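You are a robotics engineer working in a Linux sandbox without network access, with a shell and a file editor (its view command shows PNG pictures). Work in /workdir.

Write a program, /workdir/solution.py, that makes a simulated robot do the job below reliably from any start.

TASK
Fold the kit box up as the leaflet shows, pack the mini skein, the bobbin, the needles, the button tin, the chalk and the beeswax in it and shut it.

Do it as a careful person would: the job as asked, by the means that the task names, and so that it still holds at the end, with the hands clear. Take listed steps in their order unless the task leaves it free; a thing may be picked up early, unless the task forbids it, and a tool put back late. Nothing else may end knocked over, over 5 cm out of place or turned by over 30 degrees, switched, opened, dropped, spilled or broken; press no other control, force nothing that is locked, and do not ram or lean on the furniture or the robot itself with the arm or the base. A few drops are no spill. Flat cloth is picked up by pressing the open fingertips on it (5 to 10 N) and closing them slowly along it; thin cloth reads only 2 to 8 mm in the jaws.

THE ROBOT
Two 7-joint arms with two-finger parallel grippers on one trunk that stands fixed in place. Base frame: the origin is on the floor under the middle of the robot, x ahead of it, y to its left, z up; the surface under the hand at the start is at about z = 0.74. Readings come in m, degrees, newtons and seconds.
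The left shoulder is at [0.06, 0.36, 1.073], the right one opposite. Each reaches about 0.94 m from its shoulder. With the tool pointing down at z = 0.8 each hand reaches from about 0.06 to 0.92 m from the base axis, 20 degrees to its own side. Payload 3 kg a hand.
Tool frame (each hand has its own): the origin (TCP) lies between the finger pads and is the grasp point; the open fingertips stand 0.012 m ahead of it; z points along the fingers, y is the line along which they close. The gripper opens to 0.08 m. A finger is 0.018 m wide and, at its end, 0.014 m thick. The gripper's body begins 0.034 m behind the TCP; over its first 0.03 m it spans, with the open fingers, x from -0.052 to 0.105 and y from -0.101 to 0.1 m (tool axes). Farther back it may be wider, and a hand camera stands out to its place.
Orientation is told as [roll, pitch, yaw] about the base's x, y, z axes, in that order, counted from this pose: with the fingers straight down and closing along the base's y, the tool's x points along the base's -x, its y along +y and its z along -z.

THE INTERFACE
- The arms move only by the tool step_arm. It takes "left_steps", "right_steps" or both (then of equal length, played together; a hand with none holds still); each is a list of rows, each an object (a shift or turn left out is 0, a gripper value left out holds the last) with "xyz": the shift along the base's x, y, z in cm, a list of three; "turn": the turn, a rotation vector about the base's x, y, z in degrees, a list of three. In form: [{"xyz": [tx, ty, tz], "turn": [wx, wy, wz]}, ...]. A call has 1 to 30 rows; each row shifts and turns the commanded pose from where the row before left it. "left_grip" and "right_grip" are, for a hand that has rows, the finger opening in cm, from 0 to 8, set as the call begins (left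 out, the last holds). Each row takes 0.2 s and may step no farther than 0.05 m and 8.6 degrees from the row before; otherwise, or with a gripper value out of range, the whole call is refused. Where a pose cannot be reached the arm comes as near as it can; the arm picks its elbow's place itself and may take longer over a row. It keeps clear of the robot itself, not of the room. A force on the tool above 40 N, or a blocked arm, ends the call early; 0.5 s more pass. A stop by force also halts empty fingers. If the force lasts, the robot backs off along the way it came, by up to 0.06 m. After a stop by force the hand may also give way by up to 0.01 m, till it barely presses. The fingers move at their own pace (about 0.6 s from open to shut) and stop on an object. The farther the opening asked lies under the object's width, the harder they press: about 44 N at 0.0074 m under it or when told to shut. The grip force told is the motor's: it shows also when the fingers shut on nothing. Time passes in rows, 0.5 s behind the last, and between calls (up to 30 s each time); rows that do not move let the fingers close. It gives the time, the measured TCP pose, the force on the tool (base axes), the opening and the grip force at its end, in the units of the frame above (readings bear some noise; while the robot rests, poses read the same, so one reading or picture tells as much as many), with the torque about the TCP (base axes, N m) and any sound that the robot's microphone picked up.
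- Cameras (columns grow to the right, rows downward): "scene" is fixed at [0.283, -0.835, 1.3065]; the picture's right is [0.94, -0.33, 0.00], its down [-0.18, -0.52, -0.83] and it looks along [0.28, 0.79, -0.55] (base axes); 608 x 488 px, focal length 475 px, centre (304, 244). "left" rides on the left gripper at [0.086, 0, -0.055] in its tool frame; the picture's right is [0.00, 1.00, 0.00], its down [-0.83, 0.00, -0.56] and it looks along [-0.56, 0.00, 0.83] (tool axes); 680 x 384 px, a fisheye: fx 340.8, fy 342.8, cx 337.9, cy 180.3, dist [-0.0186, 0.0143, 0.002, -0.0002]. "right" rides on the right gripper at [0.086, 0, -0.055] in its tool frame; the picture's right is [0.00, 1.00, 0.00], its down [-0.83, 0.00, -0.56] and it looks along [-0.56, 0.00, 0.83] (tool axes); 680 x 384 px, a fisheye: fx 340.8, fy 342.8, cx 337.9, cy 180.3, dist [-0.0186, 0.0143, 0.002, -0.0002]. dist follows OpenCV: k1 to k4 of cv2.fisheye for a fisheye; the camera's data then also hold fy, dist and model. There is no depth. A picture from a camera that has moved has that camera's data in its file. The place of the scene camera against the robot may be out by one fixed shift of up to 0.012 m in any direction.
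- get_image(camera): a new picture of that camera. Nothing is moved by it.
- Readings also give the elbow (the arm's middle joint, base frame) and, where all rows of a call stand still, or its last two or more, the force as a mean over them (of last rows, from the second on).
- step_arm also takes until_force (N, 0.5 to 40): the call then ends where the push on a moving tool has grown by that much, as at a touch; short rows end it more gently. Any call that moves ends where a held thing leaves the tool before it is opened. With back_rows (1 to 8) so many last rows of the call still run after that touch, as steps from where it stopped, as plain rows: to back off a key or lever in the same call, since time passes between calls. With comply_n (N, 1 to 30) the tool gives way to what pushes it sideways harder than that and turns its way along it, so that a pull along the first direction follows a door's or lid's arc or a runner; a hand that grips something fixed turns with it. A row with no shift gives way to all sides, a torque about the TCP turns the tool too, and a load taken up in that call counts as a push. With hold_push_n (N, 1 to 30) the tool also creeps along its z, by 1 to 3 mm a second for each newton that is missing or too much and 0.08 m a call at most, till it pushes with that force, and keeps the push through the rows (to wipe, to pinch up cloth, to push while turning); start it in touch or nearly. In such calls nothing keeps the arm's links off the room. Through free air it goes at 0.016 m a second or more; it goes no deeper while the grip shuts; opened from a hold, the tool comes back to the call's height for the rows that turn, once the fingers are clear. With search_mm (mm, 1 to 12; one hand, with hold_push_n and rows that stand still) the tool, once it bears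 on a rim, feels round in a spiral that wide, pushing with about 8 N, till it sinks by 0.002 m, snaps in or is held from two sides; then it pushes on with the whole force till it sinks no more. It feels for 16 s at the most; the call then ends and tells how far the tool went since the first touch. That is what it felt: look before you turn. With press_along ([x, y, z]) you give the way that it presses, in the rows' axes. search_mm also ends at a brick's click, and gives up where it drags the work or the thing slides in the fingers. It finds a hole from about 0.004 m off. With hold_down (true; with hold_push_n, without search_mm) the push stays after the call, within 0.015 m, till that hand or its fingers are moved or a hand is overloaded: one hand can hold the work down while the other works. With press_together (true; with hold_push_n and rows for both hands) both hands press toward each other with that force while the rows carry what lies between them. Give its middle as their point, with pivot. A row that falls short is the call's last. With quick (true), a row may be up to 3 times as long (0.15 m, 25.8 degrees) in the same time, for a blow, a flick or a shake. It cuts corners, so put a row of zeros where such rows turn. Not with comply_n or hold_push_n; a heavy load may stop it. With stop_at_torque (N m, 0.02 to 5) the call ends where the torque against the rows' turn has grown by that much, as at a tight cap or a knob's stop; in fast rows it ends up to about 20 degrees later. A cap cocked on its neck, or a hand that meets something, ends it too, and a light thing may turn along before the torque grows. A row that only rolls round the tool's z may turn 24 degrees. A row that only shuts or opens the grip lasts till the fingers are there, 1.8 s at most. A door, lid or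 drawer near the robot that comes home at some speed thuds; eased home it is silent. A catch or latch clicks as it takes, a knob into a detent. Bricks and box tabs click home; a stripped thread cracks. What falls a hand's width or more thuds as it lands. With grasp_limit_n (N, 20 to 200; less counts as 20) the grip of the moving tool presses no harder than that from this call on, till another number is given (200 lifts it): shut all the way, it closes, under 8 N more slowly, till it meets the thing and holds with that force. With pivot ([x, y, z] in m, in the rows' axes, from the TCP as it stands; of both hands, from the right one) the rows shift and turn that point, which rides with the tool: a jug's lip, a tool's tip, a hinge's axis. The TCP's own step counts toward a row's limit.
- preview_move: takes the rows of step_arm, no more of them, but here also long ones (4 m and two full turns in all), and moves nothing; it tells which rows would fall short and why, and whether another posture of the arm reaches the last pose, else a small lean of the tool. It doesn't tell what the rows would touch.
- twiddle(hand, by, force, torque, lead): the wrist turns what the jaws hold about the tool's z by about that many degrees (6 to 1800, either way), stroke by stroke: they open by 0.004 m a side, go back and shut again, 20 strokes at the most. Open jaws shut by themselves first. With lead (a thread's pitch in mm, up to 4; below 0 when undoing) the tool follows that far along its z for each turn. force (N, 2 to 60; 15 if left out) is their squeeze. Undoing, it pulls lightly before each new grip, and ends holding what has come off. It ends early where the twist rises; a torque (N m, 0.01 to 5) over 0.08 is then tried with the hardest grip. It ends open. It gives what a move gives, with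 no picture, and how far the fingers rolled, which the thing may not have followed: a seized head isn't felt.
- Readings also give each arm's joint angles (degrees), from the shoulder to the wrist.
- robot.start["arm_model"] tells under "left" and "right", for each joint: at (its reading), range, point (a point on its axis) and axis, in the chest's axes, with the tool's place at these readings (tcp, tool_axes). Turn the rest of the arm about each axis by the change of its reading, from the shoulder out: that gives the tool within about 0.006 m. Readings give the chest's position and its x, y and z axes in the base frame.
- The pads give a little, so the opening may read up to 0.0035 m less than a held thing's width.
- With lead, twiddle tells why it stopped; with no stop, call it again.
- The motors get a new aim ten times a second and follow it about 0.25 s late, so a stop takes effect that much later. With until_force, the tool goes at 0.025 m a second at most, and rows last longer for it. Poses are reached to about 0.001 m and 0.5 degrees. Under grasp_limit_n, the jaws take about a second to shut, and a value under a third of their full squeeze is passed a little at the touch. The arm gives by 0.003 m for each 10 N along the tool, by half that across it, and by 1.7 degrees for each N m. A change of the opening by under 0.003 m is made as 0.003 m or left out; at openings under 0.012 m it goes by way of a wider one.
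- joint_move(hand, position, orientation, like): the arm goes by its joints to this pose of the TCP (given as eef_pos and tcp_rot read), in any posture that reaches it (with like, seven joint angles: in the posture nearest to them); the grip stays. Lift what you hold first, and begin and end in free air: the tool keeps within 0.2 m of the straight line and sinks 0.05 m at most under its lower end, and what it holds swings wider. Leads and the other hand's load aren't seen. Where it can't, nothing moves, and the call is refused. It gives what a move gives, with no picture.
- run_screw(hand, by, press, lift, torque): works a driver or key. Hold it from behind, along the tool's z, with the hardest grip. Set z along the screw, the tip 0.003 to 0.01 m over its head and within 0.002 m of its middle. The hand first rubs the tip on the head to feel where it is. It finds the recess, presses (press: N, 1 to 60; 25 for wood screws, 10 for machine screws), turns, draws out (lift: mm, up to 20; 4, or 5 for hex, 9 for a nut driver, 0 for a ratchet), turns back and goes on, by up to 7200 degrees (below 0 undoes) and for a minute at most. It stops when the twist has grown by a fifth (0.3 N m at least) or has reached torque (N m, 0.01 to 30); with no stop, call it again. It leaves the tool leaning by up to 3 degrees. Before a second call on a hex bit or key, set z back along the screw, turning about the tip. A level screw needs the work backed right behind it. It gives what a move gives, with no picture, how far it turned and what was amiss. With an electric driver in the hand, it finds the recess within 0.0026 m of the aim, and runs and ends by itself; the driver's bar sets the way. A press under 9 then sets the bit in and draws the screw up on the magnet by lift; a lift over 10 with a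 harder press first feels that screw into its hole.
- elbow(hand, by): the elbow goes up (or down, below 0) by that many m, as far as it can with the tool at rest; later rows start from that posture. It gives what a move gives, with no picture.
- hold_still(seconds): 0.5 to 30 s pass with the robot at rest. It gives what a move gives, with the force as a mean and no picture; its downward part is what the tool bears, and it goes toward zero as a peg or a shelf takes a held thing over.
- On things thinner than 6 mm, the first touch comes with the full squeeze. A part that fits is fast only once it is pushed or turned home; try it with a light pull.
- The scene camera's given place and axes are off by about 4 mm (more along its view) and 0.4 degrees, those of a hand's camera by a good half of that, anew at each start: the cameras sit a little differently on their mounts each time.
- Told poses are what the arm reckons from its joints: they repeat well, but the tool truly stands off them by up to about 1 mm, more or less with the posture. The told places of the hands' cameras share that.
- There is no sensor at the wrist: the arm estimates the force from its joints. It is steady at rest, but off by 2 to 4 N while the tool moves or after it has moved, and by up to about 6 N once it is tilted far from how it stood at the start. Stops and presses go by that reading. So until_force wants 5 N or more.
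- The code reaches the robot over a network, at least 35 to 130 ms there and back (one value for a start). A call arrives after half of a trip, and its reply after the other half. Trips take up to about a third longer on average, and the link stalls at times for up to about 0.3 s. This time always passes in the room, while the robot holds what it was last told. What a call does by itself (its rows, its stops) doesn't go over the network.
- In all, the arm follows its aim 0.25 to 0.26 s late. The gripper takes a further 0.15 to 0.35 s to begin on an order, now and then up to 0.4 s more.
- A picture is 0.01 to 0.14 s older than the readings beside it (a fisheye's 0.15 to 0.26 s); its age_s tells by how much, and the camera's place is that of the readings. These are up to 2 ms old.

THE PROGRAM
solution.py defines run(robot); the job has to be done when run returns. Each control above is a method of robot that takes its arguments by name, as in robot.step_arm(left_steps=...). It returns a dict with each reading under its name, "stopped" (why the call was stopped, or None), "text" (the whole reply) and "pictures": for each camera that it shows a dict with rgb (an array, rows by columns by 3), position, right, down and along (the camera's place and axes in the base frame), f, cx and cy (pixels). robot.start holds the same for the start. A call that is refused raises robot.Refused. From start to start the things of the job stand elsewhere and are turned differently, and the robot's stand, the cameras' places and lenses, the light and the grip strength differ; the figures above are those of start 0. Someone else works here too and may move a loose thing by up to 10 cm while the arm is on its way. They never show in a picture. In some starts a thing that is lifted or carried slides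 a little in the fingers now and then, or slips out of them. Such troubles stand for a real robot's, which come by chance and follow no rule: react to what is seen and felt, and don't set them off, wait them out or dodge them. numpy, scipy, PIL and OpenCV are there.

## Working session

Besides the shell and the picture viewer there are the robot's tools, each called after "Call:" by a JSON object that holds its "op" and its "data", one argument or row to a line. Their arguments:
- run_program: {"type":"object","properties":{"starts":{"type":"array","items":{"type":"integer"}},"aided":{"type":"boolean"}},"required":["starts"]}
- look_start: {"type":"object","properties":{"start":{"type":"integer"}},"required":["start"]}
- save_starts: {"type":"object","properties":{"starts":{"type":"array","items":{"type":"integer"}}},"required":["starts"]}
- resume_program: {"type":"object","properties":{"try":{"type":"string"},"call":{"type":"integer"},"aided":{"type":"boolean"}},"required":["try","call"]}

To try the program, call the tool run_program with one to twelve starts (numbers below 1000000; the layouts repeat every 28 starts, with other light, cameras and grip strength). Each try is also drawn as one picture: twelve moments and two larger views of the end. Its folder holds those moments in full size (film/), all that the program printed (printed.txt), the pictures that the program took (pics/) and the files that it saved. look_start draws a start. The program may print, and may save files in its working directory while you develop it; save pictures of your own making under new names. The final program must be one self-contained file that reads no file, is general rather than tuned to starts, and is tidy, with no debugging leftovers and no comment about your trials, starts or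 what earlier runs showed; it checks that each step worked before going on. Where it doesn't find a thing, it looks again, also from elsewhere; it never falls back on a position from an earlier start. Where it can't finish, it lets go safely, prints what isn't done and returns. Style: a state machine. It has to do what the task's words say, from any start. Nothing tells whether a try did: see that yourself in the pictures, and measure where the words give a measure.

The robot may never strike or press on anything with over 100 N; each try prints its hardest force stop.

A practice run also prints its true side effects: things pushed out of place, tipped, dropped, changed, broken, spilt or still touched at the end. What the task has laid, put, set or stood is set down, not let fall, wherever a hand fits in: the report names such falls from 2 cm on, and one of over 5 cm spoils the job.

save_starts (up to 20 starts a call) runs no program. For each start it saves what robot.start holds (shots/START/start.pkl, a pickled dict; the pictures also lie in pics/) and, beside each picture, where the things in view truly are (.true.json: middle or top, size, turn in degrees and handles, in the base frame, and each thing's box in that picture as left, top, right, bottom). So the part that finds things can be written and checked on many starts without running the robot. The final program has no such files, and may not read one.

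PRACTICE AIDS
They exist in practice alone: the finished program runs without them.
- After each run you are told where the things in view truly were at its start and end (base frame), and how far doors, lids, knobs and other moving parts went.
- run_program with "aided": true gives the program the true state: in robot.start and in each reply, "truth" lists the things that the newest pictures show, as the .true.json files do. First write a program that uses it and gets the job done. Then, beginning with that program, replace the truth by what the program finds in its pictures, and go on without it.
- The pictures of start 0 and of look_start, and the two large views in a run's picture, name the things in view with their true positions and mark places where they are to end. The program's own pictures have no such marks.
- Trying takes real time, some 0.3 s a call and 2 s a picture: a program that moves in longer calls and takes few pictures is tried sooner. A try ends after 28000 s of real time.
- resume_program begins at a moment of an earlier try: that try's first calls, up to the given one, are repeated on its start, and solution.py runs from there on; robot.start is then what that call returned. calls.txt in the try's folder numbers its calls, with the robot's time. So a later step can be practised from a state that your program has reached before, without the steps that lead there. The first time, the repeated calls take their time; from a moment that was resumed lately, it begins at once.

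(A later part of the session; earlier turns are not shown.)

```bash
cd /workdir && cat src/a_base.py && cat src/dev.py && cat src_085/c_shut.py
```

```text
"""Fold the kit box up as the leaflet shows, pack the six things in it and shut it.

Work is planned in the box frame: the origin lies on the table under the middle of the box's
floor, u runs across the box away from the robot, v from the lid toward the front wall, z up.
A hand's pose is the point between its fingertips together with its rotation matrix.
"""
from typing import NamedTuple

import cv2
import numpy as np
from scipy.optimize import least_squares
from scipy.spatial.transform import Rotation

LEFT, RIGHT = "left", "right"
HANDS = (LEFT, RIGHT)
OTHER = {LEFT: RIGHT, RIGHT: LEFT}
OWN_SIDE = {LEFT: 1, RIGHT: -1}
NEAR, FAR = -1, 1
BACK, FRONT = -1, 1

TABLE_Z = 0.74
TIP = 0.012          # from the TCP to the fingertips
FINGER = 0.009       # half a finger's width
FINGER_THICK = 0.014

# The blank, from crease to crease.
HALF_CARD = 0.0015
HALF_U, HALF_V = 0.1015, 0.1065
WALL = 0.053
EAR_V = 0.103
WALL_TOP = 0.0067
INNER = 0.051
BACK_WALL = 0.0525
LID = 0.203
LID_U = 0.097
WING = 0.045
WING_V = -0.26
FLAP = 0.045
LID_END = HALF_V + BACK_WALL + LID


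# ---------------------------------------------------------------------------------- geometry

def sind(a):
    return np.sin(np.radians(a))


def cosd(a):
    return np.cos(np.radians(a))


def heading(a):
    return np.array([cosd(a), sind(a)])


def turn(axis, degrees):
    return Rotation.from_euler(axis, degrees, degrees=True).as_matrix()


DOWN = np.diag([-1.0, 1.0, -1.0])


def tool(yaw=0.0, lean_u=0.0, lean_v=0.0):
    """Fingers down, closing along v at yaw 0, the wrist leaning toward +u and +v."""
    return turn("x", -lean_v) @ turn("y", lean_u) @ turn("z", yaw) @ DOWN


def across(hand, lean=0.0):
    """Fingers closing along u, with the camera and the lean on the hand's own side."""
    return tool(-90 * OWN_SIDE[hand], 0, OWN_SIDE[hand] * lean)


def at(u, v, z, rotation):
    return np.array([u, v, z], float), rotation


def shifted(pose, du=0.0, dv=0.0, dz=0.0):
    return pose[0] + [du, dv, dz], pose[1]


def pad_at(u, vz, lean, offset=0.0, up=0.0):
    """Fingers closing along v; the hand's point `offset` along the jaws and `up` the finger
    from the fingertips lies at (u, *vz)."""
    return np.array([u, *vz]) - turn("x", -lean) @ [0, offset, up], tool(0, 0, lean)


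class Frame:
    """A place and turn on the table top."""

    def __init__(self, x=0.0, y=0.0, yaw=0.0):
        self.x, self.y, self.yaw = float(x), float(y), float(yaw)
        self.origin = np.array([x, y, TABLE_Z])
        self.axes = turn("z", yaw)

    def to_base(self, points):
        return np.asarray(points, float) @ self.axes.T + self.origin

    def from_base(self, points):
        return (np.asarray(points, float) - self.origin) @ self.axes

    def pose_to_base(self, pose):
        return self.to_base(pose[0]), self.axes @ pose[1]

    def pose_from_base(self, pose):
        return self.from_base(pose[0]), self.axes.T @ pose[1]

    def is_near(self, other, metres, degrees):
        return np.linalg.norm(self.origin - other.origin) < metres and abs(self.yaw - other.yaw) < degrees

    def toward(self, other, share):
        return Frame(*(a + (b - a) * share for a, b in
                       zip((self.x, self.y, self.yaw), (other.x, other.y, other.yaw))))


# -------------------------------------------------------------------------------------- arms

class Setback(Exception):
    """A step did not go as planned."""


class Chain:
    """An arm's joints. Its swivel is how far the elbow is turned from upright to the left."""

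    FOLDED = 0.238   # from shoulder to wrist, with the elbow a little short of its stop

    def __init__(self, start, hand):
        model = start["arm_model"][hand]
        chest, axes = np.array(start["chest position"]), np.array(start["chest axes"])
        self.rest = np.array(model["at"])
        self.limits = np.array(model["range"]).T
        self.points = chest + np.array(model["point"]) @ axes
        self.axes = np.array(model["axis"]) @ axes
        self.tcp = chest + np.array(model["tcp"]) @ axes
        self.rotation = (np.array(model["tool_axes"]) @ axes).T

    def forward(self, angles):
        """The TCP, the tool's rotation and a point on each joint's axis."""
        turns = Rotation.from_rotvec(self.axes * (angles - self.rest)[:, None], degrees=True).as_matrix()
        rotation, shift, points = np.eye(3), np.zeros(3), []
        for point, joint in zip(self.points, turns):
            points.append(rotation @ point + shift)
            shift = shift + rotation @ (point - joint @ point)
            rotation = rotation @ joint
        return rotation @ self.tcp + shift, rotation @ self.rotation, np.array(points)

    @staticmethod
    def swivel(points):
        shoulder, elbow, wrist = points[[1, 3, 5]]
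        left = np.cross([0, 0, 1], wrist - shoulder)
        up = np.cross(wrist - shoulder, left)
        out = elbow - shoulder
        return np.degrees(np.arctan2(out @ left / np.linalg.norm(left), out @ up / np.linalg.norm(up)))

    def eased(self, tip, rotation):
        """The hand's rotation, leaned away from the shoulder as far as the folded arm needs it."""
        way = tip - self.points[0]
        along = (self.tcp - self.points[5]) @ self.rotation[:, 2]
        aside = np.linalg.norm(np.cross(self.tcp - self.points[5], self.rotation[:, 2]))
        lean = Rotation.from_rotvec(np.cross([0, 0, 1], way) / np.hypot(*way[:2]), degrees=True).as_matrix()
        for _ in range(35):
            flange = way - (TIP + along) * rotation[:, 2]
            outward = way * [1, 1, 0] - rotation[:, 2] * (way[:2] @ rotation[:2, 2])
            if np.linalg.norm(flange - aside * outward / np.linalg.norm(outward)) > self.FOLDED:
                break
            rotation = lean @ rotation
        return rotation

    def solve(self, tcp, rotation, swivel):
        """Joint angles for that pose and swivel with the elbow above the arm, or None."""
        def errors(angles):
            place, axes, points = self.forward(angles)
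            return np.r_[place - tcp, 0.3 * Rotation.from_matrix(axes @ rotation.T).as_rotvec(),
                         0.002 * (self.swivel(points) - swivel), 1e-6 * angles[2]]

        way = tcp - self.points[0]
        bearing = np.degrees(np.arctan2(way[1], way[0])) * np.sign(self.axes[0, 2])
        bounds = self.limits + [[3], [-3]]
        bounds[:, 4] = -100, 100
        for roll in (-45, -150, 60):
            fit = least_squares(errors, [bearing, 20, 0, 110, 0, 50, roll], max_nfev=40, bounds=bounds)
            if np.linalg.norm(fit.fun[:6]) < 0.001:
                return fit.x
        return None


class Arms:
    """Moves the hands through poses given in `frame`."""

    MAX_ROWS = 30
    ROW_TURN = 8.0

    def __init__(self, robot):
        self.robot = robot
        self.reply = robot.start
        self.frame = Frame()
        self.clicks = 0
        self.turning_y = 0.38  # beyond this the left hand keeps its yaw, for the room's wall is near
        self.chains = {hand: Chain(robot.start, hand) for hand in HANDS}
        self.aim = {hand: self.tcp(hand) for hand in HANDS}

    def call(self, name, **arguments):
        try:
            self.reply = getattr(self.robot, name)(**arguments)
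        except self.robot.Refused as refusal:
            raise Setback(f"{name} was refused: {refusal}") from refusal
        self.clicks += self.reply["text"].count("click")
        return self.reply

    def tcp(self, hand):
        rotation = turn("xyz", self.reply[hand + "_tcp_rot"]) @ DOWN
        return np.array(self.reply[hand + "_eef_pos"]), rotation

    def tip_pose(self, tcp):
        return self.frame.pose_from_base((tcp[0] + TIP * tcp[1][:, 2], tcp[1]))

    def pose(self, hand):
        """Where the hand is."""
        return self.tip_pose(self.tcp(hand))

    def aimed(self, hand):
        """Where the hand was told to be."""
        return self.tip_pose(self.aim[hand])

    def force(self, hand):
        reading = self.reply.get(hand + "_mean force", self.reply[hand + "_ft_force"])
        return np.array(reading) @ self.frame.axes

    def opening(self, hand):
        return self.reply[hand + "_gripper_width"]

    def swivel(self, hand):
        return Chain.swivel(self.chains[hand].forward(np.array(self.reply[hand + "_joint angles"]))[2])

    def tcp_for(self, hand, pose, may_lean=True):
        tip, rotation = self.frame.pose_to_base(pose)
        if may_lean:
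            rotation = self.chains[hand].eased(tip, rotation)
        return tip - TIP * rotation[:, 2], rotation

    def rows(self, paths, step, may_lean):
        """Cuts the hands' paths into rows, so that they pass their poses together."""
        count = max(len(path) for path in paths.values())
        rows = {hand: [] for hand in paths}
        now = {hand: self.aim[hand] for hand in paths}
        for k in range(count):
            legs = {}
            for hand, path in paths.items():
                tcp, rotation = self.tcp_for(hand, path[min(k, len(path) - 1)], may_lean)
                swing = Rotation.from_matrix(rotation @ now[hand][1].T).as_rotvec(degrees=True)
                legs[hand] = tcp - now[hand][0], swing
                now[hand] = tcp, rotation
            parts = 1 + int(max(max(np.linalg.norm(shift) / step, np.linalg.norm(swing) / self.ROW_TURN)
                                for shift, swing in legs.values()) - 1e-6)
            for hand, (shift, swing) in legs.items():
                row = {"xyz": (shift * 100 / parts).tolist(), "turn": (swing / parts).tolist()}
                rows[hand] += [row] * parts
        return rows, now

    def move(self, paths, grip=None, step=0.04, may_lean=True, **options):
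        """Runs each hand through its list of poses; `grip` gives openings in metres."""
        rows, ends = self.rows(paths, step, may_lean)
        options.update({hand + "_grip": 100 * width for hand, width in (grip or {}).items()})
        for first in range(0, len(next(iter(rows.values()))), self.MAX_ROWS):
            steps = {hand + "_steps": rows[hand][first:first + self.MAX_ROWS] for hand in rows}
            reply = self.call("step_arm", **steps, **options)
            short = [hand for hand in rows if hand + " hand out of reach" in reply["text"]]
            if reply["stopped"] or short:
                for hand in HANDS if reply["stopped"] else rows:
                    self.aim[hand] = self.tcp(hand)
                raise Setback(reply["stopped"] or f"the {short[0]} hand fell short")
        self.aim.update(ends)

    def creep(self, poses, grip, step, rest=0):
        """A short move on the table top, where a fingertip's chatter can trip the force stop."""
        for tries_left in (2, 1, 0):
            try:
                return self.move({hand: [pose] * (1 + rest) for hand, pose in poses.items()}, grip, step)
            except Setback:
                if not tries_left:
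                    raise

    def travel(self, hand, pose, swivel):
        """Goes through free air by the joints and arrives with the elbow at that swivel."""
        tcp, rotation = self.tcp_for(hand, pose)
        angles = self.chains[hand].solve(tcp, rotation, swivel)
        if angles is None:
            raise Setback(f"the {hand} hand has no posture for its goal")
        reply = self.call("joint_move", hand=hand, position=tcp.tolist(), like=angles.tolist(),
                          orientation=Rotation.from_matrix(rotation @ DOWN).as_euler("xyz", degrees=True).tolist())
        if reply["stopped"]:
            self.aim = {each: self.tcp(each) for each in HANDS}
            raise Setback(reply["stopped"])
        self.aim[hand] = tcp, rotation

    def set_grip(self, hand, width, rows=5, **options):
        self.move({hand: [self.aimed(hand)] * rows}, {hand: width}, may_lean=False, **options)

    def wait(self, seconds):
        self.call("hold_still", seconds=seconds)


# ---- dev harness ----
np.set_printoptions(precision=4, suppress=True, linewidth=200)
AB={'left side':'LS','right side':'RS','left front ear':'LFE','right front ear':'RFE','left back ear':'LBE','right back ear':'RBE','front wall':'FW','wall top':'WT','inner wall':'IW','back wall':'BW','lid':'LID','left lid wing':'LW','right lid wing':'RW','lid flap':'FL'}
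import sys, builtins
_LOG=open('log.txt','a')
LOUD=False
def dprint(*a):
    builtins.print(*a,file=_LOG,flush=True)
    if LOUD: builtins.print(*a)
_MODEL={'left': {'at': [-13.8, -38.74, 2.68, 157.16, 1.88, 61.6, -12.63], 'range': [[-164.0, 164.0], [-99.0, 99.0], [-164.0, 164.0], [6.0, 174.0], [-164.0, 164.0], [-33.0, 179.0], [-209.0, 119.0]], 'point': [[0.06, 0.36, 0.0], [0.06, 0.36, 0.0], [-0.1321, 0.3128, 0.2465], [-0.0687, 0.3244, 0.298], [0.2997, 0.4041, 0.1877], [0.2997, 0.4041, 0.1877], [0.3855, 0.4233, 0.0807]], 'axis': [[0.0, 0.0, -1.0], [-0.2386, 0.9711, 0.0], [0.6078, 0.1493, -0.7799], [-0.2029, 0.9788, 0.0293], [-0.8581, -0.1921, 0.4762], [-0.2183, 0.9759, 0.0004], [0.0006, -0.0003, 1.0]], 'slides': [False, False, False, False, False, False, False], 'tcp': [0.3855, 0.4234, -0.0193], 'tool_axes': [[-1.0, 0.0004, 0.0006], [0.0004, 1.0, 0.0003], [-0.0006, 0.0003, -1.0]]}, 'right': {'at': [35.13, 10.5, 4.61, 106.44, -0.93, 63.12, 40.11], 'range': [[-164.0, 164.0], [-99.0, 99.0], [-164.0, 164.0], [6.0, 174.0], [-164.0, 164.0], [-33.0, 179.0], [-209.0, 119.0]], 'point': [[0.06, -0.36, 0.0], [0.06, -0.36, 0.0], [0.1071, -0.3269, 0.3107], [0.1694, -0.2749, 0.2957], [0.4608, -0.0314, 0.1956], [0.4608, -0.0314, 0.1956], [0.5281, 0.0253, 0.0885]], 'axis': [[0.0, 0.0, 1.0], [-0.5755, 0.8178, 0.0], [0.149, 0.1048, 0.9833], [-0.6382, 0.7697, 0.0146], [0.6823, 0.5743, -0.4524], [-0.6439, 0.7651, 0.0001], [-0.0004, -0.0001, -1.0]], 'slides': [False, False, False, False, False, False, False], 'tcp': [0.5281, 0.0252, -0.0115], 'tool_axes': [[-1.0, 0.0004, 0.0004], [0.0004, 1.0, -0.0001], [-0.0004, -0.0001, -1.0]]}}
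class DevArms(Arms):
    def __init__(s,robot):
        robot.start.setdefault('arm_model',_MODEL); s.T={}; s.n=0; s.A={}; s.quiet=False; s.shown={}; super().__init__(robot); s.upd(robot.start)
    def upd(s,r):
        for t in r.get('truth',[]) or []:
            s.T[t['name']]=t
            k=t['name'][8:]
            if k in AB: s.A[AB[k]]=t['now']
    def call(s,name,**a):
        s.n+=1; r=super().call(name,**a); s.upd(r); return r
    def true_frame(s):
        b=s.T['kit box']; return Frame(b['centre'][0],b['centre'][1],b['yaw']%360-180)
    def state(s,all=False):
        if 'kit box' not in s.T: return ''
        b=s.T['kit box']; c=s.frame.from_base(b['centre'])*1000
        ch={k:round(v) for k,v in s.A.items() if all or round(v)!=s.shown.get(k,0)}; s.shown.update(ch)
        return f" | {c[0]:.0f},{c[1]:.0f} y{b['yaw']%360-180-s.frame.yaw:.0f}"+(f" t{b['tilt']}" if b['tilt'] else '')+' '+' '.join(f'{k}={v}' for k,v in ch.items())
    def log(s,hs=HANDS,tag=''):
        fr=sys._getframe(2)
        while fr.f_code.co_name in('set_grip','move','wait','creep'): fr=fr.f_back
        m=f"#{s.n} {tag or fr.f_code.co_name[:10]}"
        f=lambda a,d=0:','.join(f'{x:.{d}f}' for x in a)
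        for h in hs:
            m+=f" {h[0].upper()} {f(s.pose(h)[0]*1000)} F{f(s.force(h))}"+(f" w{s.opening(h)*1000:.1f}g{s.reply[h+'_gripper_force']:.0f}" if 0.0003<s.opening(h)<0.079 else '')
            m+=f" s{s.swivel(h):.0f}"
            if h==LEFT and s.reply['left_elbow'][1]>0.385: m+=f" EL{s.reply['left_elbow'][1]:.2f}"
        if s.reply['stopped']: m+=' STOP '+str(s.reply['stopped'])[:80]
        for l in s.reply['text'].split('\n'):
            if not l.startswith(('t:','left_','right_','chest','stopped in','stops so far')) and 'joints allow' not in l and l.strip(): m+=' ['+l[:200]+']'
        dprint(f"{s.reply['t']:.0f}s "+m+s.state())
    def move(s,paths,*a,tag='',**k):
        try: super().move(paths,*a,**k)
        finally: s.log(paths,tag)
    def travel(s,h,*a):
        try: super().travel(h,*a)
        finally: s.log([h],'travel')
    def wait(s,t):
        super().wait(t); s.log()
    def pic(s,c):
        r=s.call('get_image',camera=c); dprint('   pic',c,s.state(True)); return r['pictures'][c]
LONG={'RS':'near wall','LS':'far wall','RFE':'near front ear','LFE':'far front ear','RBE':'near back ear','LBE':'far back ear','FW':'front wall','WT':'wall top','IW':'inner wall','BW':'back wall','LID':'lid','RW':'near wing','LW':'far wing','FL':'flap'}
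import time, pickle
class DevEyes(Eyes):
    def report(s,tag):
        a=s.arms; m=f'   == {tag} #{a.n} ({s.box.frame.x:.3f},{s.box.frame.y:.3f},{s.box.frame.yaw:.1f}) q={s.q:.2f}'
        if 'kit box' in a.T:
            t=a.true_frame(); m+=f' err {(s.box.frame.x-t.x)*1e3:.1f},{(s.box.frame.y-t.y)*1e3:.1f},{s.box.frame.yaw-t.yaw:.1f}'
        m+=' '+' '.join(f'{k}={s.box.angles[n]:.0f}'+(f'/{a.A[k]:.0f}' if k in a.A else '') for k,n in LONG.items() if s.box.angles[n] or abs(a.A.get(k,0))>1)
        dprint(m)
    q=0
    def refit(s,*x):
        b,s.q=super().refit(*x); return b,s.q
    def track_box(s,*x):
        t=time.process_time()
        try: return super().track_box(*x)
        finally: s.report(f'track {time.process_time()-t:.1f}s')
    def survey(s):
        super().survey(); s.report('survey'); dprint('   table',s.table.edge,s.table.end,len(s.table.obstacles),{h:(m*1e3).round(1) for h,m in s.mounts.items()})
    def note_things(s,p):
        f=super().note_things(p); T=s.arms.T
        dprint('   things',' '.join(f"{n[:4]}"+(f"({(t.place[0]-T[n]['centre'][0])*1e3:.0f},{(t.place[1]-T[n]['centre'][1])*1e3:.0f})" if n in T else f"{t.place.round(3)}")+f"m{t.misfit*1e3:.1f}" for n,t in f.items()))
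        return f
_Arms,_Eyes=Arms,Eyes
Arms,Eyes=DevArms,DevEyes
def print(*a):
    builtins.print(*a); dprint('***',*a)
def save(j,tag):
    e=j.eyes; pickle.dump(dict(mounts=e.mounts,tc=e.table_colours,frame=(j.arms.frame.x,j.arms.frame.y,j.arms.frame.yaw),angles=e.box.angles,things={n:tuple(t) for n,t in e.things.items()},table=e.table and e.table.__dict__,packed=j.packed,latched=j.latched),open(f'state_{j.arms.n:03d}_{tag}.pkl','wb'))
def load(j,d):
    e=j.eyes; e.mounts=d['mounts']; e.table_colours=d['tc']; j.arms.frame=Frame(*d['frame']); e.box=Box(j.arms.frame,d['angles']); e.things={n:Thing(*t) for n,t in d['things'].items()}
    e.table=Table.__new__(Table); e.table.__dict__=d['table']; j.packed=d['packed']; j.latched=d['latched']; j.arms.turning_y=e.table.end-0.15
STATES=['survey','place_blank','fold_sides','fold_front_ears','fold_front','fold_back_ears','fold_lid','fold_wings','pack','shut']
class Stop(Exception): pass
STOP=None; RESUME=None; MAXSET=6
def wrap(name):
    f=getattr(Job,name)
    def g(j):
        dprint(f'=== {name} #{j.arms.n}'); save(j,name)
        if name==STOP or j.setbacks>=MAXSET: raise Stop
        try: return f(j)
        except Setback: j.setbacks+=1; raise
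    setattr(Job,name,g)
for _n in STATES: wrap(_n)
Job.setbacks=0
def run(robot):
    j=Job(robot)
    try:
        if RESUME:
            import base64,zlib
            load(j,pickle.loads(zlib.decompress(base64.b64decode(RESUME[1])))); j.arms.n=RESUME[2]; j.run(getattr(j,RESUME[0]))
        else: j.run(j.survey)
    except Stop: print('stopped')
    print('END',j.arms.state(True))


# ---------------------------------------------------------------------------------- shutting

def front_finger(v, z, lean):
    """The left hand's shut fingers before the front wall."""
    return at(0, v, z, across(LEFT, lean))


def lid_finger(wall, lid, reach, lean=35):
    """The right hand's shut fingers on the lid's outer face, or under its end while it is low."""
    total = wall + lid
    if total + lean < 90:
        place = lid_point(wall, lid, LID, 0.002) - 0.011 * heading(lean) - 0.02 * heading(90 + lean)
    else:
        place = lid_point(wall, lid, reach, 0.002 + FINGER * abs(sind(total + lean)))
    return at(0, *place, across(RIGHT, lean))


def bar_front(arms, **along):
    arms.move({LEFT: [front_finger(0.13, CLEAR_Z, 10), front_finger(0.125, 0.04, 25), front_finger(0.117, 0.04, 25)],
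               **along}, {LEFT: 0})


def stand_lid(arms):
    """Holds the lid up by its flap until the crease keeps it high enough for a hand to get under."""
    def grip(wall):
        return flap_grip(wall, max(0, wall - 45))

    arms.set_grip(RIGHT, 0.08, rows=1)
    bar_front(arms, right=[shifted(grip(0), dv=-0.01, dz=0.09), shifted(grip(0), dv=-0.01)])
    arms.move({RIGHT: [grip(0)] * 7}, {RIGHT: 0})
    if not 0.001 < arms.opening(RIGHT) < 0.006:
        raise Setback("the flap is not in the jaws")
    arms.move({RIGHT: [grip(wall) for wall in (*range(5, 95, 5), 90, 90)]}, step=0.025)
    arms.wait(10)
    arms.move({RIGHT: [grip(wall) for wall in range(85, 35, -5)]}, step=0.025)
    arms.move({RIGHT: [grip(40)] * 3 + [shifted(grip(40), dz=0.065)]}, {RIGHT: 0.05})


def sweep_lid(arms, wall):
    """The right hand gets under the lid, stands it up and slides down its back."""
    under = lid_finger(wall - 4, 0, LID)
    arms.move({RIGHT: [shifted(under, dv=-0.08, dz=0.17), shifted(under, dv=-0.07), under]}, {RIGHT: 0})
    arms.move({RIGHT: [lid_finger(angle, 3, LID - 0.02) for angle in np.linspace(wall, 85, 7)]
               + [lid_finger(88, 3, reach) for reach in (0.16, 0.1, 0.055, 0.055)]}, step=0.02)


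def shut_lid(arms):
    """The right hand pushes the lid over from behind, close to its crease so that the back wall
    stays up. The left one bars the tray's way, then tucks the flap in behind the front wall."""
    def push(lid):
        return lid_finger(np.interp(lid, [60, 76], [91, 90]), lid, 0.055, np.interp(lid, [10, 50], [35, 10]))

    def tuck(lid, flap, reach, gap=0.0):
        # The fingers' corner rubs up the flap's face. That keeps the lid against the right hand,
        # whose friction holds the tray in place.
        way = 90 - lid - flap
        corner = lid_point(90, lid) + reach * heading(way) + (HALF_CARD + gap) * heading(way + 90)
        v, z = corner + FINGER * heading(-20)
        return front_finger(v, max(z, 0.066), 20)

    arms.move({RIGHT: [push(lid) for lid in range(6, 58, 2)]}, step=0.007)
    arms.move({LEFT: [front_finger(*place) for place in ((0.14, 0.045, 22), (0.16, 0.06, 15), (0.165, 0.08, 15))],
               RIGHT: [push(lid) for lid in (57, 60, 66, 72, 72)]})
    arms.move({LEFT: [front_finger(0.165, 0.125, 20), tuck(70, 48, 0.037, 0.02)]})
    arms.move({LEFT: [tuck(70, flap, np.interp(flap, [45, 90], [0.037, 0.022])) for flap in range(45, 115, 5)]}, step=0.005)
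    lids = [*range(73, 85), 84, 84]
    arms.move({LEFT: [tuck(lid - 2, 190 - lid, 0.02) for lid in lids], RIGHT: [push(lid) for lid in lids]})
    arms.move({LEFT: [front_finger(0.14, 0.075, 20), front_finger(0.16, 0.12, 10), home(arms, LEFT)]})
    arms.move({RIGHT: [push(lid) for lid in range(85, 94)]})
    arms.wait(10)
    arms.move({RIGHT: [shifted(push(93), dz=0.015)]}, step=0.004)
    arms.move({RIGHT: [shifted(push(93), dv=-0.03, dz=0.08), home(arms, RIGHT)]})
```

```bash
cd /workdir && cat src/c_fold.py
```

```text
# ----------------------------------------------------------------------------------- folding

CLEAR_Z = 0.11
SQUEEZE_N = 24       # keeps a card's edge on the pad that lifts it
GIVE_PER_N = 0.0005  # how far an arm gives sideways
TIPPING = 11         # degrees by which the tray is tipped to get a finger under an edge
LEAST_X = 0.42       # nearer than this a raised hand crowds its own shoulder


def home(arms, hand):
    """Where a hand waits with its camera on the box."""
    x, y, _ = arms.frame.to_base([0, {LEFT: 0.2, RIGHT: -0.34}[hand], 0])
    return arms.frame.pose_from_base(at(max(x, LEAST_X), y, TABLE_Z + 0.2, across(hand)))


def off_the_wall(arms, pose):
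    """The nearest pose from which the left hand can turn without meeting the room's wall."""
    return shifted(pose, dv=min(0, arms.turning_y - arms.frame.to_base(pose[0])[1]))


def fly(arms, hand, pose, swivel=0):
    """Travels to a pose in free air, from wherever the hand hovers."""
    if arms.aim[hand][0][1] > arms.turning_y + 0.01:
        arms.move({hand: [off_the_wall(arms, arms.aimed(hand))]})
    arms.travel(hand, off_the_wall(arms, pose), swivel)


def go_home(arms, hands=HANDS):
    for hand in hands:
        if np.linalg.norm(arms.aimed(hand)[0] - home(arms, hand)[0]) > 0.03:
            fly(arms, hand, home(arms, hand))
    arms.move({hand: [home(arms, hand)] * 2 for hand in hands}, dict.fromkeys(hands, 0.08))


def lane(hand, v=0.0):
    """Where a hand waits while the left one works on the near side and the right on the far."""
    own = OWN_SIDE[hand]
    return at(-0.14 * own, v + 0.2 * own, 0.16, tool(-45 * own))


def back_off(arms):
    """Takes the hands up and apart, one that holds the card last, lest the card springs away."""
    poses = {hand: arms.pose(hand) for hand in HANDS}
    apart = poses[LEFT][0][:2] - poses[RIGHT][0][:2]
    apart *= 0.04 / np.linalg.norm(apart) if np.linalg.norm(apart) < 0.35 else 0

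    def rise(hand):
        z = poses[hand][0][2]
        return [shifted(poses[hand], *apart * OWN_SIDE[hand] * share, max(least, height - z))
                for share, least, height in ((0.3, 0.03, 0.08), (1, 0.05, 0.14))]

    holding = [hand for hand in HANDS if 0.001 < arms.opening(hand) < 0.015]
    free = [hand for hand in HANDS if hand not in holding]
    for hands in filter(None, [free] + [[hand] for hand in holding]):
        if hands[0] in holding:
            arms.set_grip(hands[0], 0.04, grasp_limit_n=FIRM_N)
        try:
            arms.move({hand: rise(hand) for hand in hands}, step=0.02)
        except Setback:
            if min(arms.pose(hand)[0][2] for hand in hands) < 0.075:
                raise
    v = {hand: pose[0][1] for hand, pose in poses.items()}
    if v[LEFT] - v[RIGHT] < 0.1:
        arms.move({hand: [lane(hand, (v[LEFT] + v[RIGHT]) / 2)] for hand in HANDS})
    go_home(arms)


def drag_blank(arms, goal):
    """Presses a fingertip on the floor and one on the lid and draws the blank toward `goal`.
    The hands go slowly, lest they chatter, and a little too far, for they slip."""
    start, spots = arms.frame, {LEFT: (0, 0.06), RIGHT: (0, -0.24)}

    def press(hand, z, share=0.0):
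        return start.pose_from_base(start.toward(goal, share).pose_to_base(at(*spots[hand], z, across(hand, 15))))

    arms.move({hand: [press(hand, 0.1), press(hand, 0.009)] for hand in HANDS}, dict.fromkeys(HANDS, 0))
    arms.move({hand: [press(hand, 0.003)] * 3 for hand in HANDS}, step=0.001)
    arms.move({hand: [press(hand, 0.003, share) for share in (0.01, 0.03, 0.3, 0.6, 0.9, 1.15)] for hand in HANDS},
              step=0.003)
    arms.frame = goal
    arms.move({hand: [shifted(arms.aimed(hand), dz=dz) for dz in (0, 0.01, 0.1)] for hand in HANDS})


def lift_arc(width, squeezed):
    """(reach, height, tilt) of a pad that squeezes a panel's edge and lifts it, while the
    hand tilts just enough for its other finger to keep the card behind the crease down."""
    for angle in (1.5, 3, *range(5, 26, 2), 28, 31, 35, 40, 45, 50, 55, 55):
        height = width * sind(angle)
        reach = squeezed - width * (1 - cosd(angle)) - HALF_CARD * sind(angle)
        tilt = np.degrees(np.arcsin((height - 0.0035) / 0.09))
        yield reach + 0.006 * max(0, angle - 20) / 35, height - 0.002 * angle / 55, min(tilt, 10)


class SideFold:
    """Stands a side wall or a wing up. One hand bars the way on the opposite side; the other
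    lifts the panel's edge with a pad and then bends it far enough over to stay upright."""

    # The squeeze makes the far arm give upward and the near one downward.
    SINK = {LEFT: -0.0003, RIGHT: -0.0035}

    def __init__(self, arms, side, crease, width, v, other_is_flat):
        self.arms, self.side, self.crease, self.width, self.v = arms, side, crease, width, v
        self.other_is_flat = other_is_flat
        self.worker, self.helper = (LEFT, RIGHT) if side == NEAR else (RIGHT, LEFT)
        self.edge = crease + width
        self.radius = width - 0.012
        self.grip = {self.worker: 0.08, self.helper: 0 if other_is_flat else 0.08}

    def pad(self, reach, z, tilt):
        own, side = OWN_SIDE[self.worker], self.side
        jaw = turn("x", -own * 10) @ turn("y", -side * tilt) @ [-side * 0.04, 0, 0]
        return jaw + [side * reach, self.v, z + FINGER * sind(10)], tool(-90 * own, -side * tilt, own * 10)

    def bar(self, gap, z):
        if self.other_is_flat:
            return at(-self.side * (self.edge + FINGER + gap), self.v, FINGER_THICK * sind(17) + z,
                      tool(0, 0, OWN_SIDE[self.helper] * 17))
        return at(-self.side * (self.crease + HALF_CARD + FINGER + gap), self.v, 0.001 + z, tool(0, -self.side * 9, 0))

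    def push(self, reach, z):
        return at(self.side * (reach + FINGER), self.v, z, tool())

    def bend(self, angle):
        reach, z = self.radius * heading(angle) + 0.0005 * heading(angle + 90)
        return self.push(self.crease + reach, HALF_CARD + z)

    def bent_angle(self):
        u, _, z = self.arms.pose(self.worker)[0]
        return np.degrees(np.arctan2(z - HALF_CARD, abs(u) - FINGER - self.crease) + HALF_CARD / self.radius)

    def close_in(self, poses):
        """Brings the bar down and against the card while the worker passes these five poses."""
        arms, worker, helper = self.arms, self.worker, self.helper
        skim = -0.0003 if self.other_is_flat else 0.0015
        arms.travel(RIGHT, lane(RIGHT, self.v), np.interp(self.v, [WING_V, 0], [-45, -25]))
        arms.move({hand: [lane(hand, self.v)] for hand in HANDS})
        arms.move({worker: poses[:3], helper: [self.bar(0.012, 0.14), self.bar(0.007, 0.02), self.bar(0.007, 0.004)]},
                  self.grip)
        arms.creep({worker: poses[3], helper: self.bar(0.007, skim)}, self.grip, 0.0008)
        arms.creep({worker: poses[4], helper: self.bar(-0.001, skim)}, self.grip, 0.0017)

    def squeeze(self, depth):
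        self.arms.creep({self.worker: self.pad(self.edge - depth, self.SINK[self.worker], -3),
                         self.helper: self.bar(-depth, self.SINK[self.helper] - 0.0007)}, self.grip, 0.002, rest=2)
        return (self.arms.force(RIGHT)[0] - self.arms.force(LEFT)[0]) / 2

    def lift_edge(self):
        arms, worker, helper, edge = self.arms, self.worker, self.helper, self.edge
        self.close_in([self.pad(edge + gap, z, -3) for gap, z in
                       ((0.011, 0.14), (0.007, 0.02), (0.007, 0.004), (0.007, 0), (-0.001, -0.0003))])
        depth = 0.0105
        force = self.squeeze(depth)
        if force < SQUEEZE_N / 3:
            raise Setback("the card's edges are not between the hands")
        if force < SQUEEZE_N - 2:
            depth += min(0.005, (SQUEEZE_N - force) * GIVE_PER_N)
            self.squeeze(depth)
        arms.move({worker: [self.pad(reach, z + 0.7 * self.SINK[worker], tilt)
                            for reach, z, tilt in lift_arc(self.width, edge - depth)]}, step=0.01)
        if abs(arms.force(helper)[0]) < 7:
            raise Setback("the edge slipped off the pad")
        arms.move({worker: [self.pad(edge - 0.009, 0.68 * self.width, 0), self.pad(edge + 0.001, 0.05, 0),
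                            self.push(edge + 0.004, 0.045), self.push(edge + 0.004, 0.006)],
                   helper: [self.bar(-0.001, -0.001)]}, step=0.02)

    def run(self, angle, overbend, seconds):
        """Folds the panel on from the angle at which it stands."""
        arms, worker, helper, crease, width = self.arms, self.worker, self.helper, self.crease, self.width
        if angle < 15:
            self.lift_edge()
        else:
            self.close_in([self.push(self.edge + 0.007, z) for z in (0.14, 0.02, 0.006, 0.006, 0.006)])
        rising = [self.push(crease + width * cosd(a) - 0.002, max(0.006, width * sind(a) - 0.017))
                  for a in (25, 30, 40, 50, 60, 70, 80)]
        arms.move({worker: rising, helper: [self.bar(-0.003, self.SINK[helper] / 2 - 0.001)]}, step=0.01)
        arms.move({worker: [self.bend(a) for a in (*np.linspace(90, overbend, 10), overbend, overbend)]}, step=0.01)
        aim = overbend
        for _ in range(round(seconds / 3)):
            aim = np.clip(aim + np.clip(overbend - self.bent_angle(), -4, 4), overbend - 5, overbend + 10)
            arms.move({worker: [self.bend(aim)] * 12}, step=0.001)
        outside = self.push(crease + 0.024, self.radius)
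        arms.move({worker: [self.bend(a) for a in np.linspace(overbend, 90, 6)] + [outside],
                   helper: [self.bar(-0.001, -0.001)]}, step=0.01)
        arms.move({worker: [outside, self.push(crease + 0.024, CLEAR_Z)],
                   helper: [self.bar(0.012, 0.006), self.bar(0.012, CLEAR_Z)]})
        arms.move({hand: [shifted(arms.aimed(hand), du=-0.02 * OWN_SIDE[hand], dz=0.04), lane(hand, self.v)]
                   for hand in HANDS})


def wall_grip(hand, side, v, z=0.025, out=0.0):
    return at(side * (HALF_U + out), v, z, across(hand, 12))


def take_wall(arms, hand, side, end):
    """Pinches a side wall toward that end."""
    v = end * 0.07
    arms.travel(hand, wall_grip(hand, side, v, CLEAR_Z), -15 if (hand, side) == (RIGHT, FAR) else 0)
    arms.move({hand: [wall_grip(hand, side, v, 0.062, 0.003)]}, {hand: 0.04})
    arms.move({hand: [wall_grip(hand, side, v, 0.025, 0.003)]}, may_lean=False)
    arms.move({hand: [wall_grip(hand, side, v)] * 6}, {hand: 0}, may_lean=False)
    if not 0.001 < arms.opening(hand) < 0.005:
        raise Setback("the side wall is not in the jaws")


def leave_wall(arms, hand):
    pose = arms.aimed(hand)
    arms.set_grip(hand, 0.04, rows=3)
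    arms.move({hand: [shifted(pose, dz=z - pose[0][2]) for z in (0.062, CLEAR_Z)]})


def tipped(pose, share):
    """A pose that rides with the tray while its far side is raised by that share of TIPPING."""
    pivot, rotation = np.array([-LID_U - WING, 0, 0]), turn("y", -TIPPING * share)
    return pivot + rotation @ (pose[0] - pivot), rotation @ pose[1]


def fold_ear(arms, side, end):
    """One hand takes the side wall and keeps it, the other sweeps its ear well past square."""
    worker = LEFT if end == FRONT else RIGHT
    helper = OTHER[worker]

    def sweep(angle, z=0.024, gap=0.0):
        along = np.array([-side * sind(angle), end * cosd(angle), 0])
        normal = np.array([side * cosd(angle), end * sind(angle), 0])
        off = HALF_CARD + gap + 0.016 * abs(normal[0]) + FINGER * abs(normal[1])
        return np.array([side * HALF_U, end * EAR_V, z]) + 0.035 * along + off * normal, across(worker, 5)

    arms.travel(worker, sweep(0, CLEAR_Z, 0.024), 0)
    arms.set_grip(worker, 0, rows=1)
    take_wall(arms, helper, side, -end)
    arms.move({worker: [sweep(0, gap=0.024)]}, may_lean=False)
    angles = np.linspace(0, 155, 14)
    arms.move({worker: [sweep(a) for a in angles] + [sweep(angles[-1])] * 2}, step=0.012, may_lean=False)
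    arms.wait(3)
    arms.move({worker: [sweep(a) for a in angles[:6:-1]] + [sweep(80, gap=0.008), sweep(80, CLEAR_Z, 0.008)]},
              step=0.02)


def front_point(wall, top, inner, reach, off):
    """(v, z) of the inner wall's point `reach` from its crease and `off` toward its outer face."""
    total = wall + top + inner
    return (np.array([HALF_V, HALF_CARD]) + WALL * heading(wall) + WALL_TOP * heading(wall + top)
            + reach * heading(total) + off * heading(total - 90))


FRONT_U, HALF_OPEN = 0.055, 0.02


def before_front():
    return pad_at(FRONT_U, (0.275, 0.11), 20, HALF_OPEN)


def raise_front(arms):
    """The right hand, on the far wall, tips the tray so that a left finger gets under the front's
    edge and stands the front wall up."""
    u, half, held = FRONT_U, HALF_OPEN, arms.aimed(RIGHT)
    length = WALL + WALL_TOP + INNER
    edge_rise = (LID_U + WING + u) * sind(TIPPING)

    def scoop(angle, lean, z=0.0):
        if angle + lean < 90:
            return pad_at(u, front_point(angle, 0, 0, INNER, HALF_CARD) + [0, z], lean, half, 0.016)
        return pad_at(u, front_point(angle, 0, 0, INNER - 0.016, HALF_CARD), lean, half)

    arms.move({RIGHT: [tipped(held, 1)] * 3}, step=0.01)
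    under = scoop(0, 30, edge_rise)
    arms.move({LEFT: [shifted(under, dv=0.03, dz=0.03), shifted(under, dv=0.025), shifted(under, dv=-0.001)]},
              step=0.02)
    shares = np.linspace(1, 0, 7)[1:]
    arms.move({LEFT: [scoop(np.degrees(np.arcsin(edge_rise * (1 - s) / length)), 30, edge_rise * s)
                      for s in shares],
               RIGHT: [tipped(held, s) for s in shares]})
    arms.move({LEFT: [scoop(a, np.interp(a, [40, 90], [30, 15])) for a in [*range(25, 95, 5), 90, 90]]},
              step=0.01)
    arms.wait(2)
    arms.move({LEFT: [scoop(a, 20) for a in (80, 70, 60, 50, 40)]
               + [pad_at(u, vz, 20, half) for vz in ((0.215, 0.06), (0.215, 0.11))] + [before_front()]}, step=0.02)


def leading_tip(vz, lean):
    """The left hand with the tip of its leading finger at that (v, z)."""
    return pad_at(FRONT_U, vz, lean, -HALF_OPEN - FINGER_THICK / 2)


def on_inner_wall(wall, top, inner, reach, lean, lead=0.0):
    off = HALF_CARD - lead + FINGER_THICK / 2 * abs(sind(wall + top + inner + lean))
    return leading_tip(front_point(wall, top, inner, reach, off), lean)


def bend_wall_top(arms):
    """Pushes close to the wall top, so that its crease yields before the inner wall's."""
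    arms.move({LEFT: [leading_tip((0.215, 0.05), 25)]
               + [on_inner_wall(wall, 0, 0, 0.024, 25) for wall in range(40, 100, 10)]}, step=0.01)
    arms.move({LEFT: [on_inner_wall(90, top, 5, np.interp(top, [30, 90], [0.018, 0.026]),
                                    np.interp(top, [30, 90], [25, 15]), 0.004) for top in range(3, 93, 3)]}, step=0.005)


def right_rolled_front(arms):
    """Stands a front wall up again whose creases are bent already."""
    arms.move({LEFT: [leading_tip((v, 0.061), 12) for v in (0.2, 0.075)]}, step=0.008)


def front_grip(z, dv=0.0, u=FRONT_U):
    return at(u, HALF_V - WALL_TOP / 2 + dv, z, tool())


def roll_front(arms):
    """Swings the inner wall down over the ears and takes the double wall in the jaws."""
    def pad(total, lean, thick=0.0):
        return pad_at(FRONT_U, front_point(90, 90, total - 180, 0.04, HALF_CARD), lean, -HALF_OPEN - thick)

    arms.move({LEFT: [on_inner_wall(90, 80, inner, 0.036, 12, 0.002) for inner in range(20, 53, 3)]
               + [pad(222, 10, 0.004), pad(230, 6), pad(240, 3), pad(248, 0)] + [front_grip(0.0115, -0.003)] * 3}, step=0.002)
    arms.move({LEFT: [front_grip(0.0115)] * 8}, {LEFT: 0}, step=0.002)
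    if arms.opening(LEFT) < 0.007:
        raise Setback("the double wall is not in the jaws")


def latch_front(arms):
    """The jaws work the inner wall over the slots and the palm presses its tabs home."""
    arms.clicks = 0
    for rock in (0.003, 0.006, 0.006):
        for _ in range(10):
            if arms.opening(LEFT) < 0.01:
                break
            arms.move({LEFT: [front_grip(z) for z in (0.016, 0.006, 0.006, 0.012)]}, {LEFT: 0}, step=0.002)
        arms.move({LEFT: [front_grip(0.0125)] * 3}, {LEFT: 0.014})
        arms.move({LEFT: [front_grip(0)] + [front_grip(-0.001)] * 3}, {LEFT: 0.005}, step=0.002)
        if arms.clicks < 2:
            arms.move({LEFT: [front_grip(-0.001, dv) for dv in (-rock, rock, 0)]}, step=0.001)
        arms.move({LEFT: [front_grip(0.0115)]}, step=0.004)
        if arms.clicks:
            return
    raise Setback("the tabs did not click")


def take_front(arms):
    arms.move({LEFT: [front_grip(z, u=0) for z in (CLEAR_Z, 0.02)]}, {LEFT: 0.03})
    arms.set_grip(LEFT, 0.005)
    if not 0.007 < arms.opening(LEFT) < 0.012:
        raise Setback("the front wall is not in the jaws")


def slide_tray(arms, goal, hands):
    """These hands, of which one holds the tray, take it to `goal`."""
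    if not arms.frame.is_near(goal, 0.004, 1):
        arms.move({hand: [arms.frame.pose_from_base(goal.pose_to_base(arms.aimed(hand)))] for hand in hands}, step=0.02)
        arms.frame = goal


def leave_front(arms):
    pose = arms.aimed(LEFT)
    arms.move({LEFT: [pose] * 4 + [shifted(pose, dz=CLEAR_Z)]}, {LEFT: 0.024})


def lid_point(wall, lid=0.0, reach=LID, off=0.0):
    """(v, z) of the lid's point `reach` from its crease and `off` toward its outer face."""
    return (np.array([-HALF_V, HALF_CARD]) + BACK_WALL * heading(180 - wall)
            + reach * heading(180 - wall - lid) + off * heading(270 - wall - lid))


def flap_grip(wall, lean=0.0, u=0.0):
    """Holds the flap while the lid stands at that angle."""
    return pad_at(u, lid_point(wall) + 0.026 * heading(90 - lean), lean)


def raise_lid(arms):
    """The left hand, on the far wall, tips the tray so that a right finger gets under the
    flap. That hand stands back wall and lid up, then lays them back by the flap, which folds."""
    u, half, held = 0.05, HALF_OPEN, arms.aimed(LEFT)
    edge_rise = (LID_U + WING + u) * sind(TIPPING)

    def scoop(angle, lean, z=0.0):
        if angle + lean < 90:
            return pad_at(u, lid_point(angle, 0, LID + FLAP, HALF_CARD) + [0, z], -lean, -half, 0.016)
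        return pad_at(u, lid_point(angle, 0, LID + FLAP - 0.018, HALF_CARD), -lean, -half)

    under = scoop(0, 30, edge_rise)
    arms.travel(RIGHT, shifted(under, dv=-0.03, dz=0.1), 0)
    arms.move({LEFT: [tipped(held, 1)] * 3, RIGHT: [arms.aimed(RIGHT)]}, {RIGHT: 2 * half}, step=0.01)
    arms.move({RIGHT: [shifted(under, dv=-0.03, dz=0.03), shifted(under, dv=-0.025), shifted(under, dv=0.001)]},
              step=0.02)
    shares = np.linspace(1, 0, 7)[1:]
    rise = np.degrees(edge_rise / (BACK_WALL + LID + FLAP))
    arms.move({RIGHT: [scoop(rise * (1 - s), 30, edge_rise * s) for s in shares],
               LEFT: [tipped(held, s) for s in shares]})
    arms.move({RIGHT: [scoop(a, np.interp(a, [55, 88], [30, 0])) for a in (*range(10, 90, 5), 88)]}, step=0.02)
    arms.move({RIGHT: [flap_grip(90, 0, u)] * 7}, {RIGHT: 0})
    if not 0.001 < arms.opening(RIGHT) < 0.006:
        raise Setback("the flap is not in the jaws")
    arms.move({RIGHT: [flap_grip(a, 0, u) for a in range(85, -5, -5)] + [flap_grip(-0.3, 4, u)] * 5}, step=0.02)
    pose = flap_grip(0, 0, u)
    arms.move({RIGHT: [pose] * 4 + [shifted(pose, dz=CLEAR_Z)]}, {RIGHT: 0.08})
    leave_wall(arms, LEFT)
```

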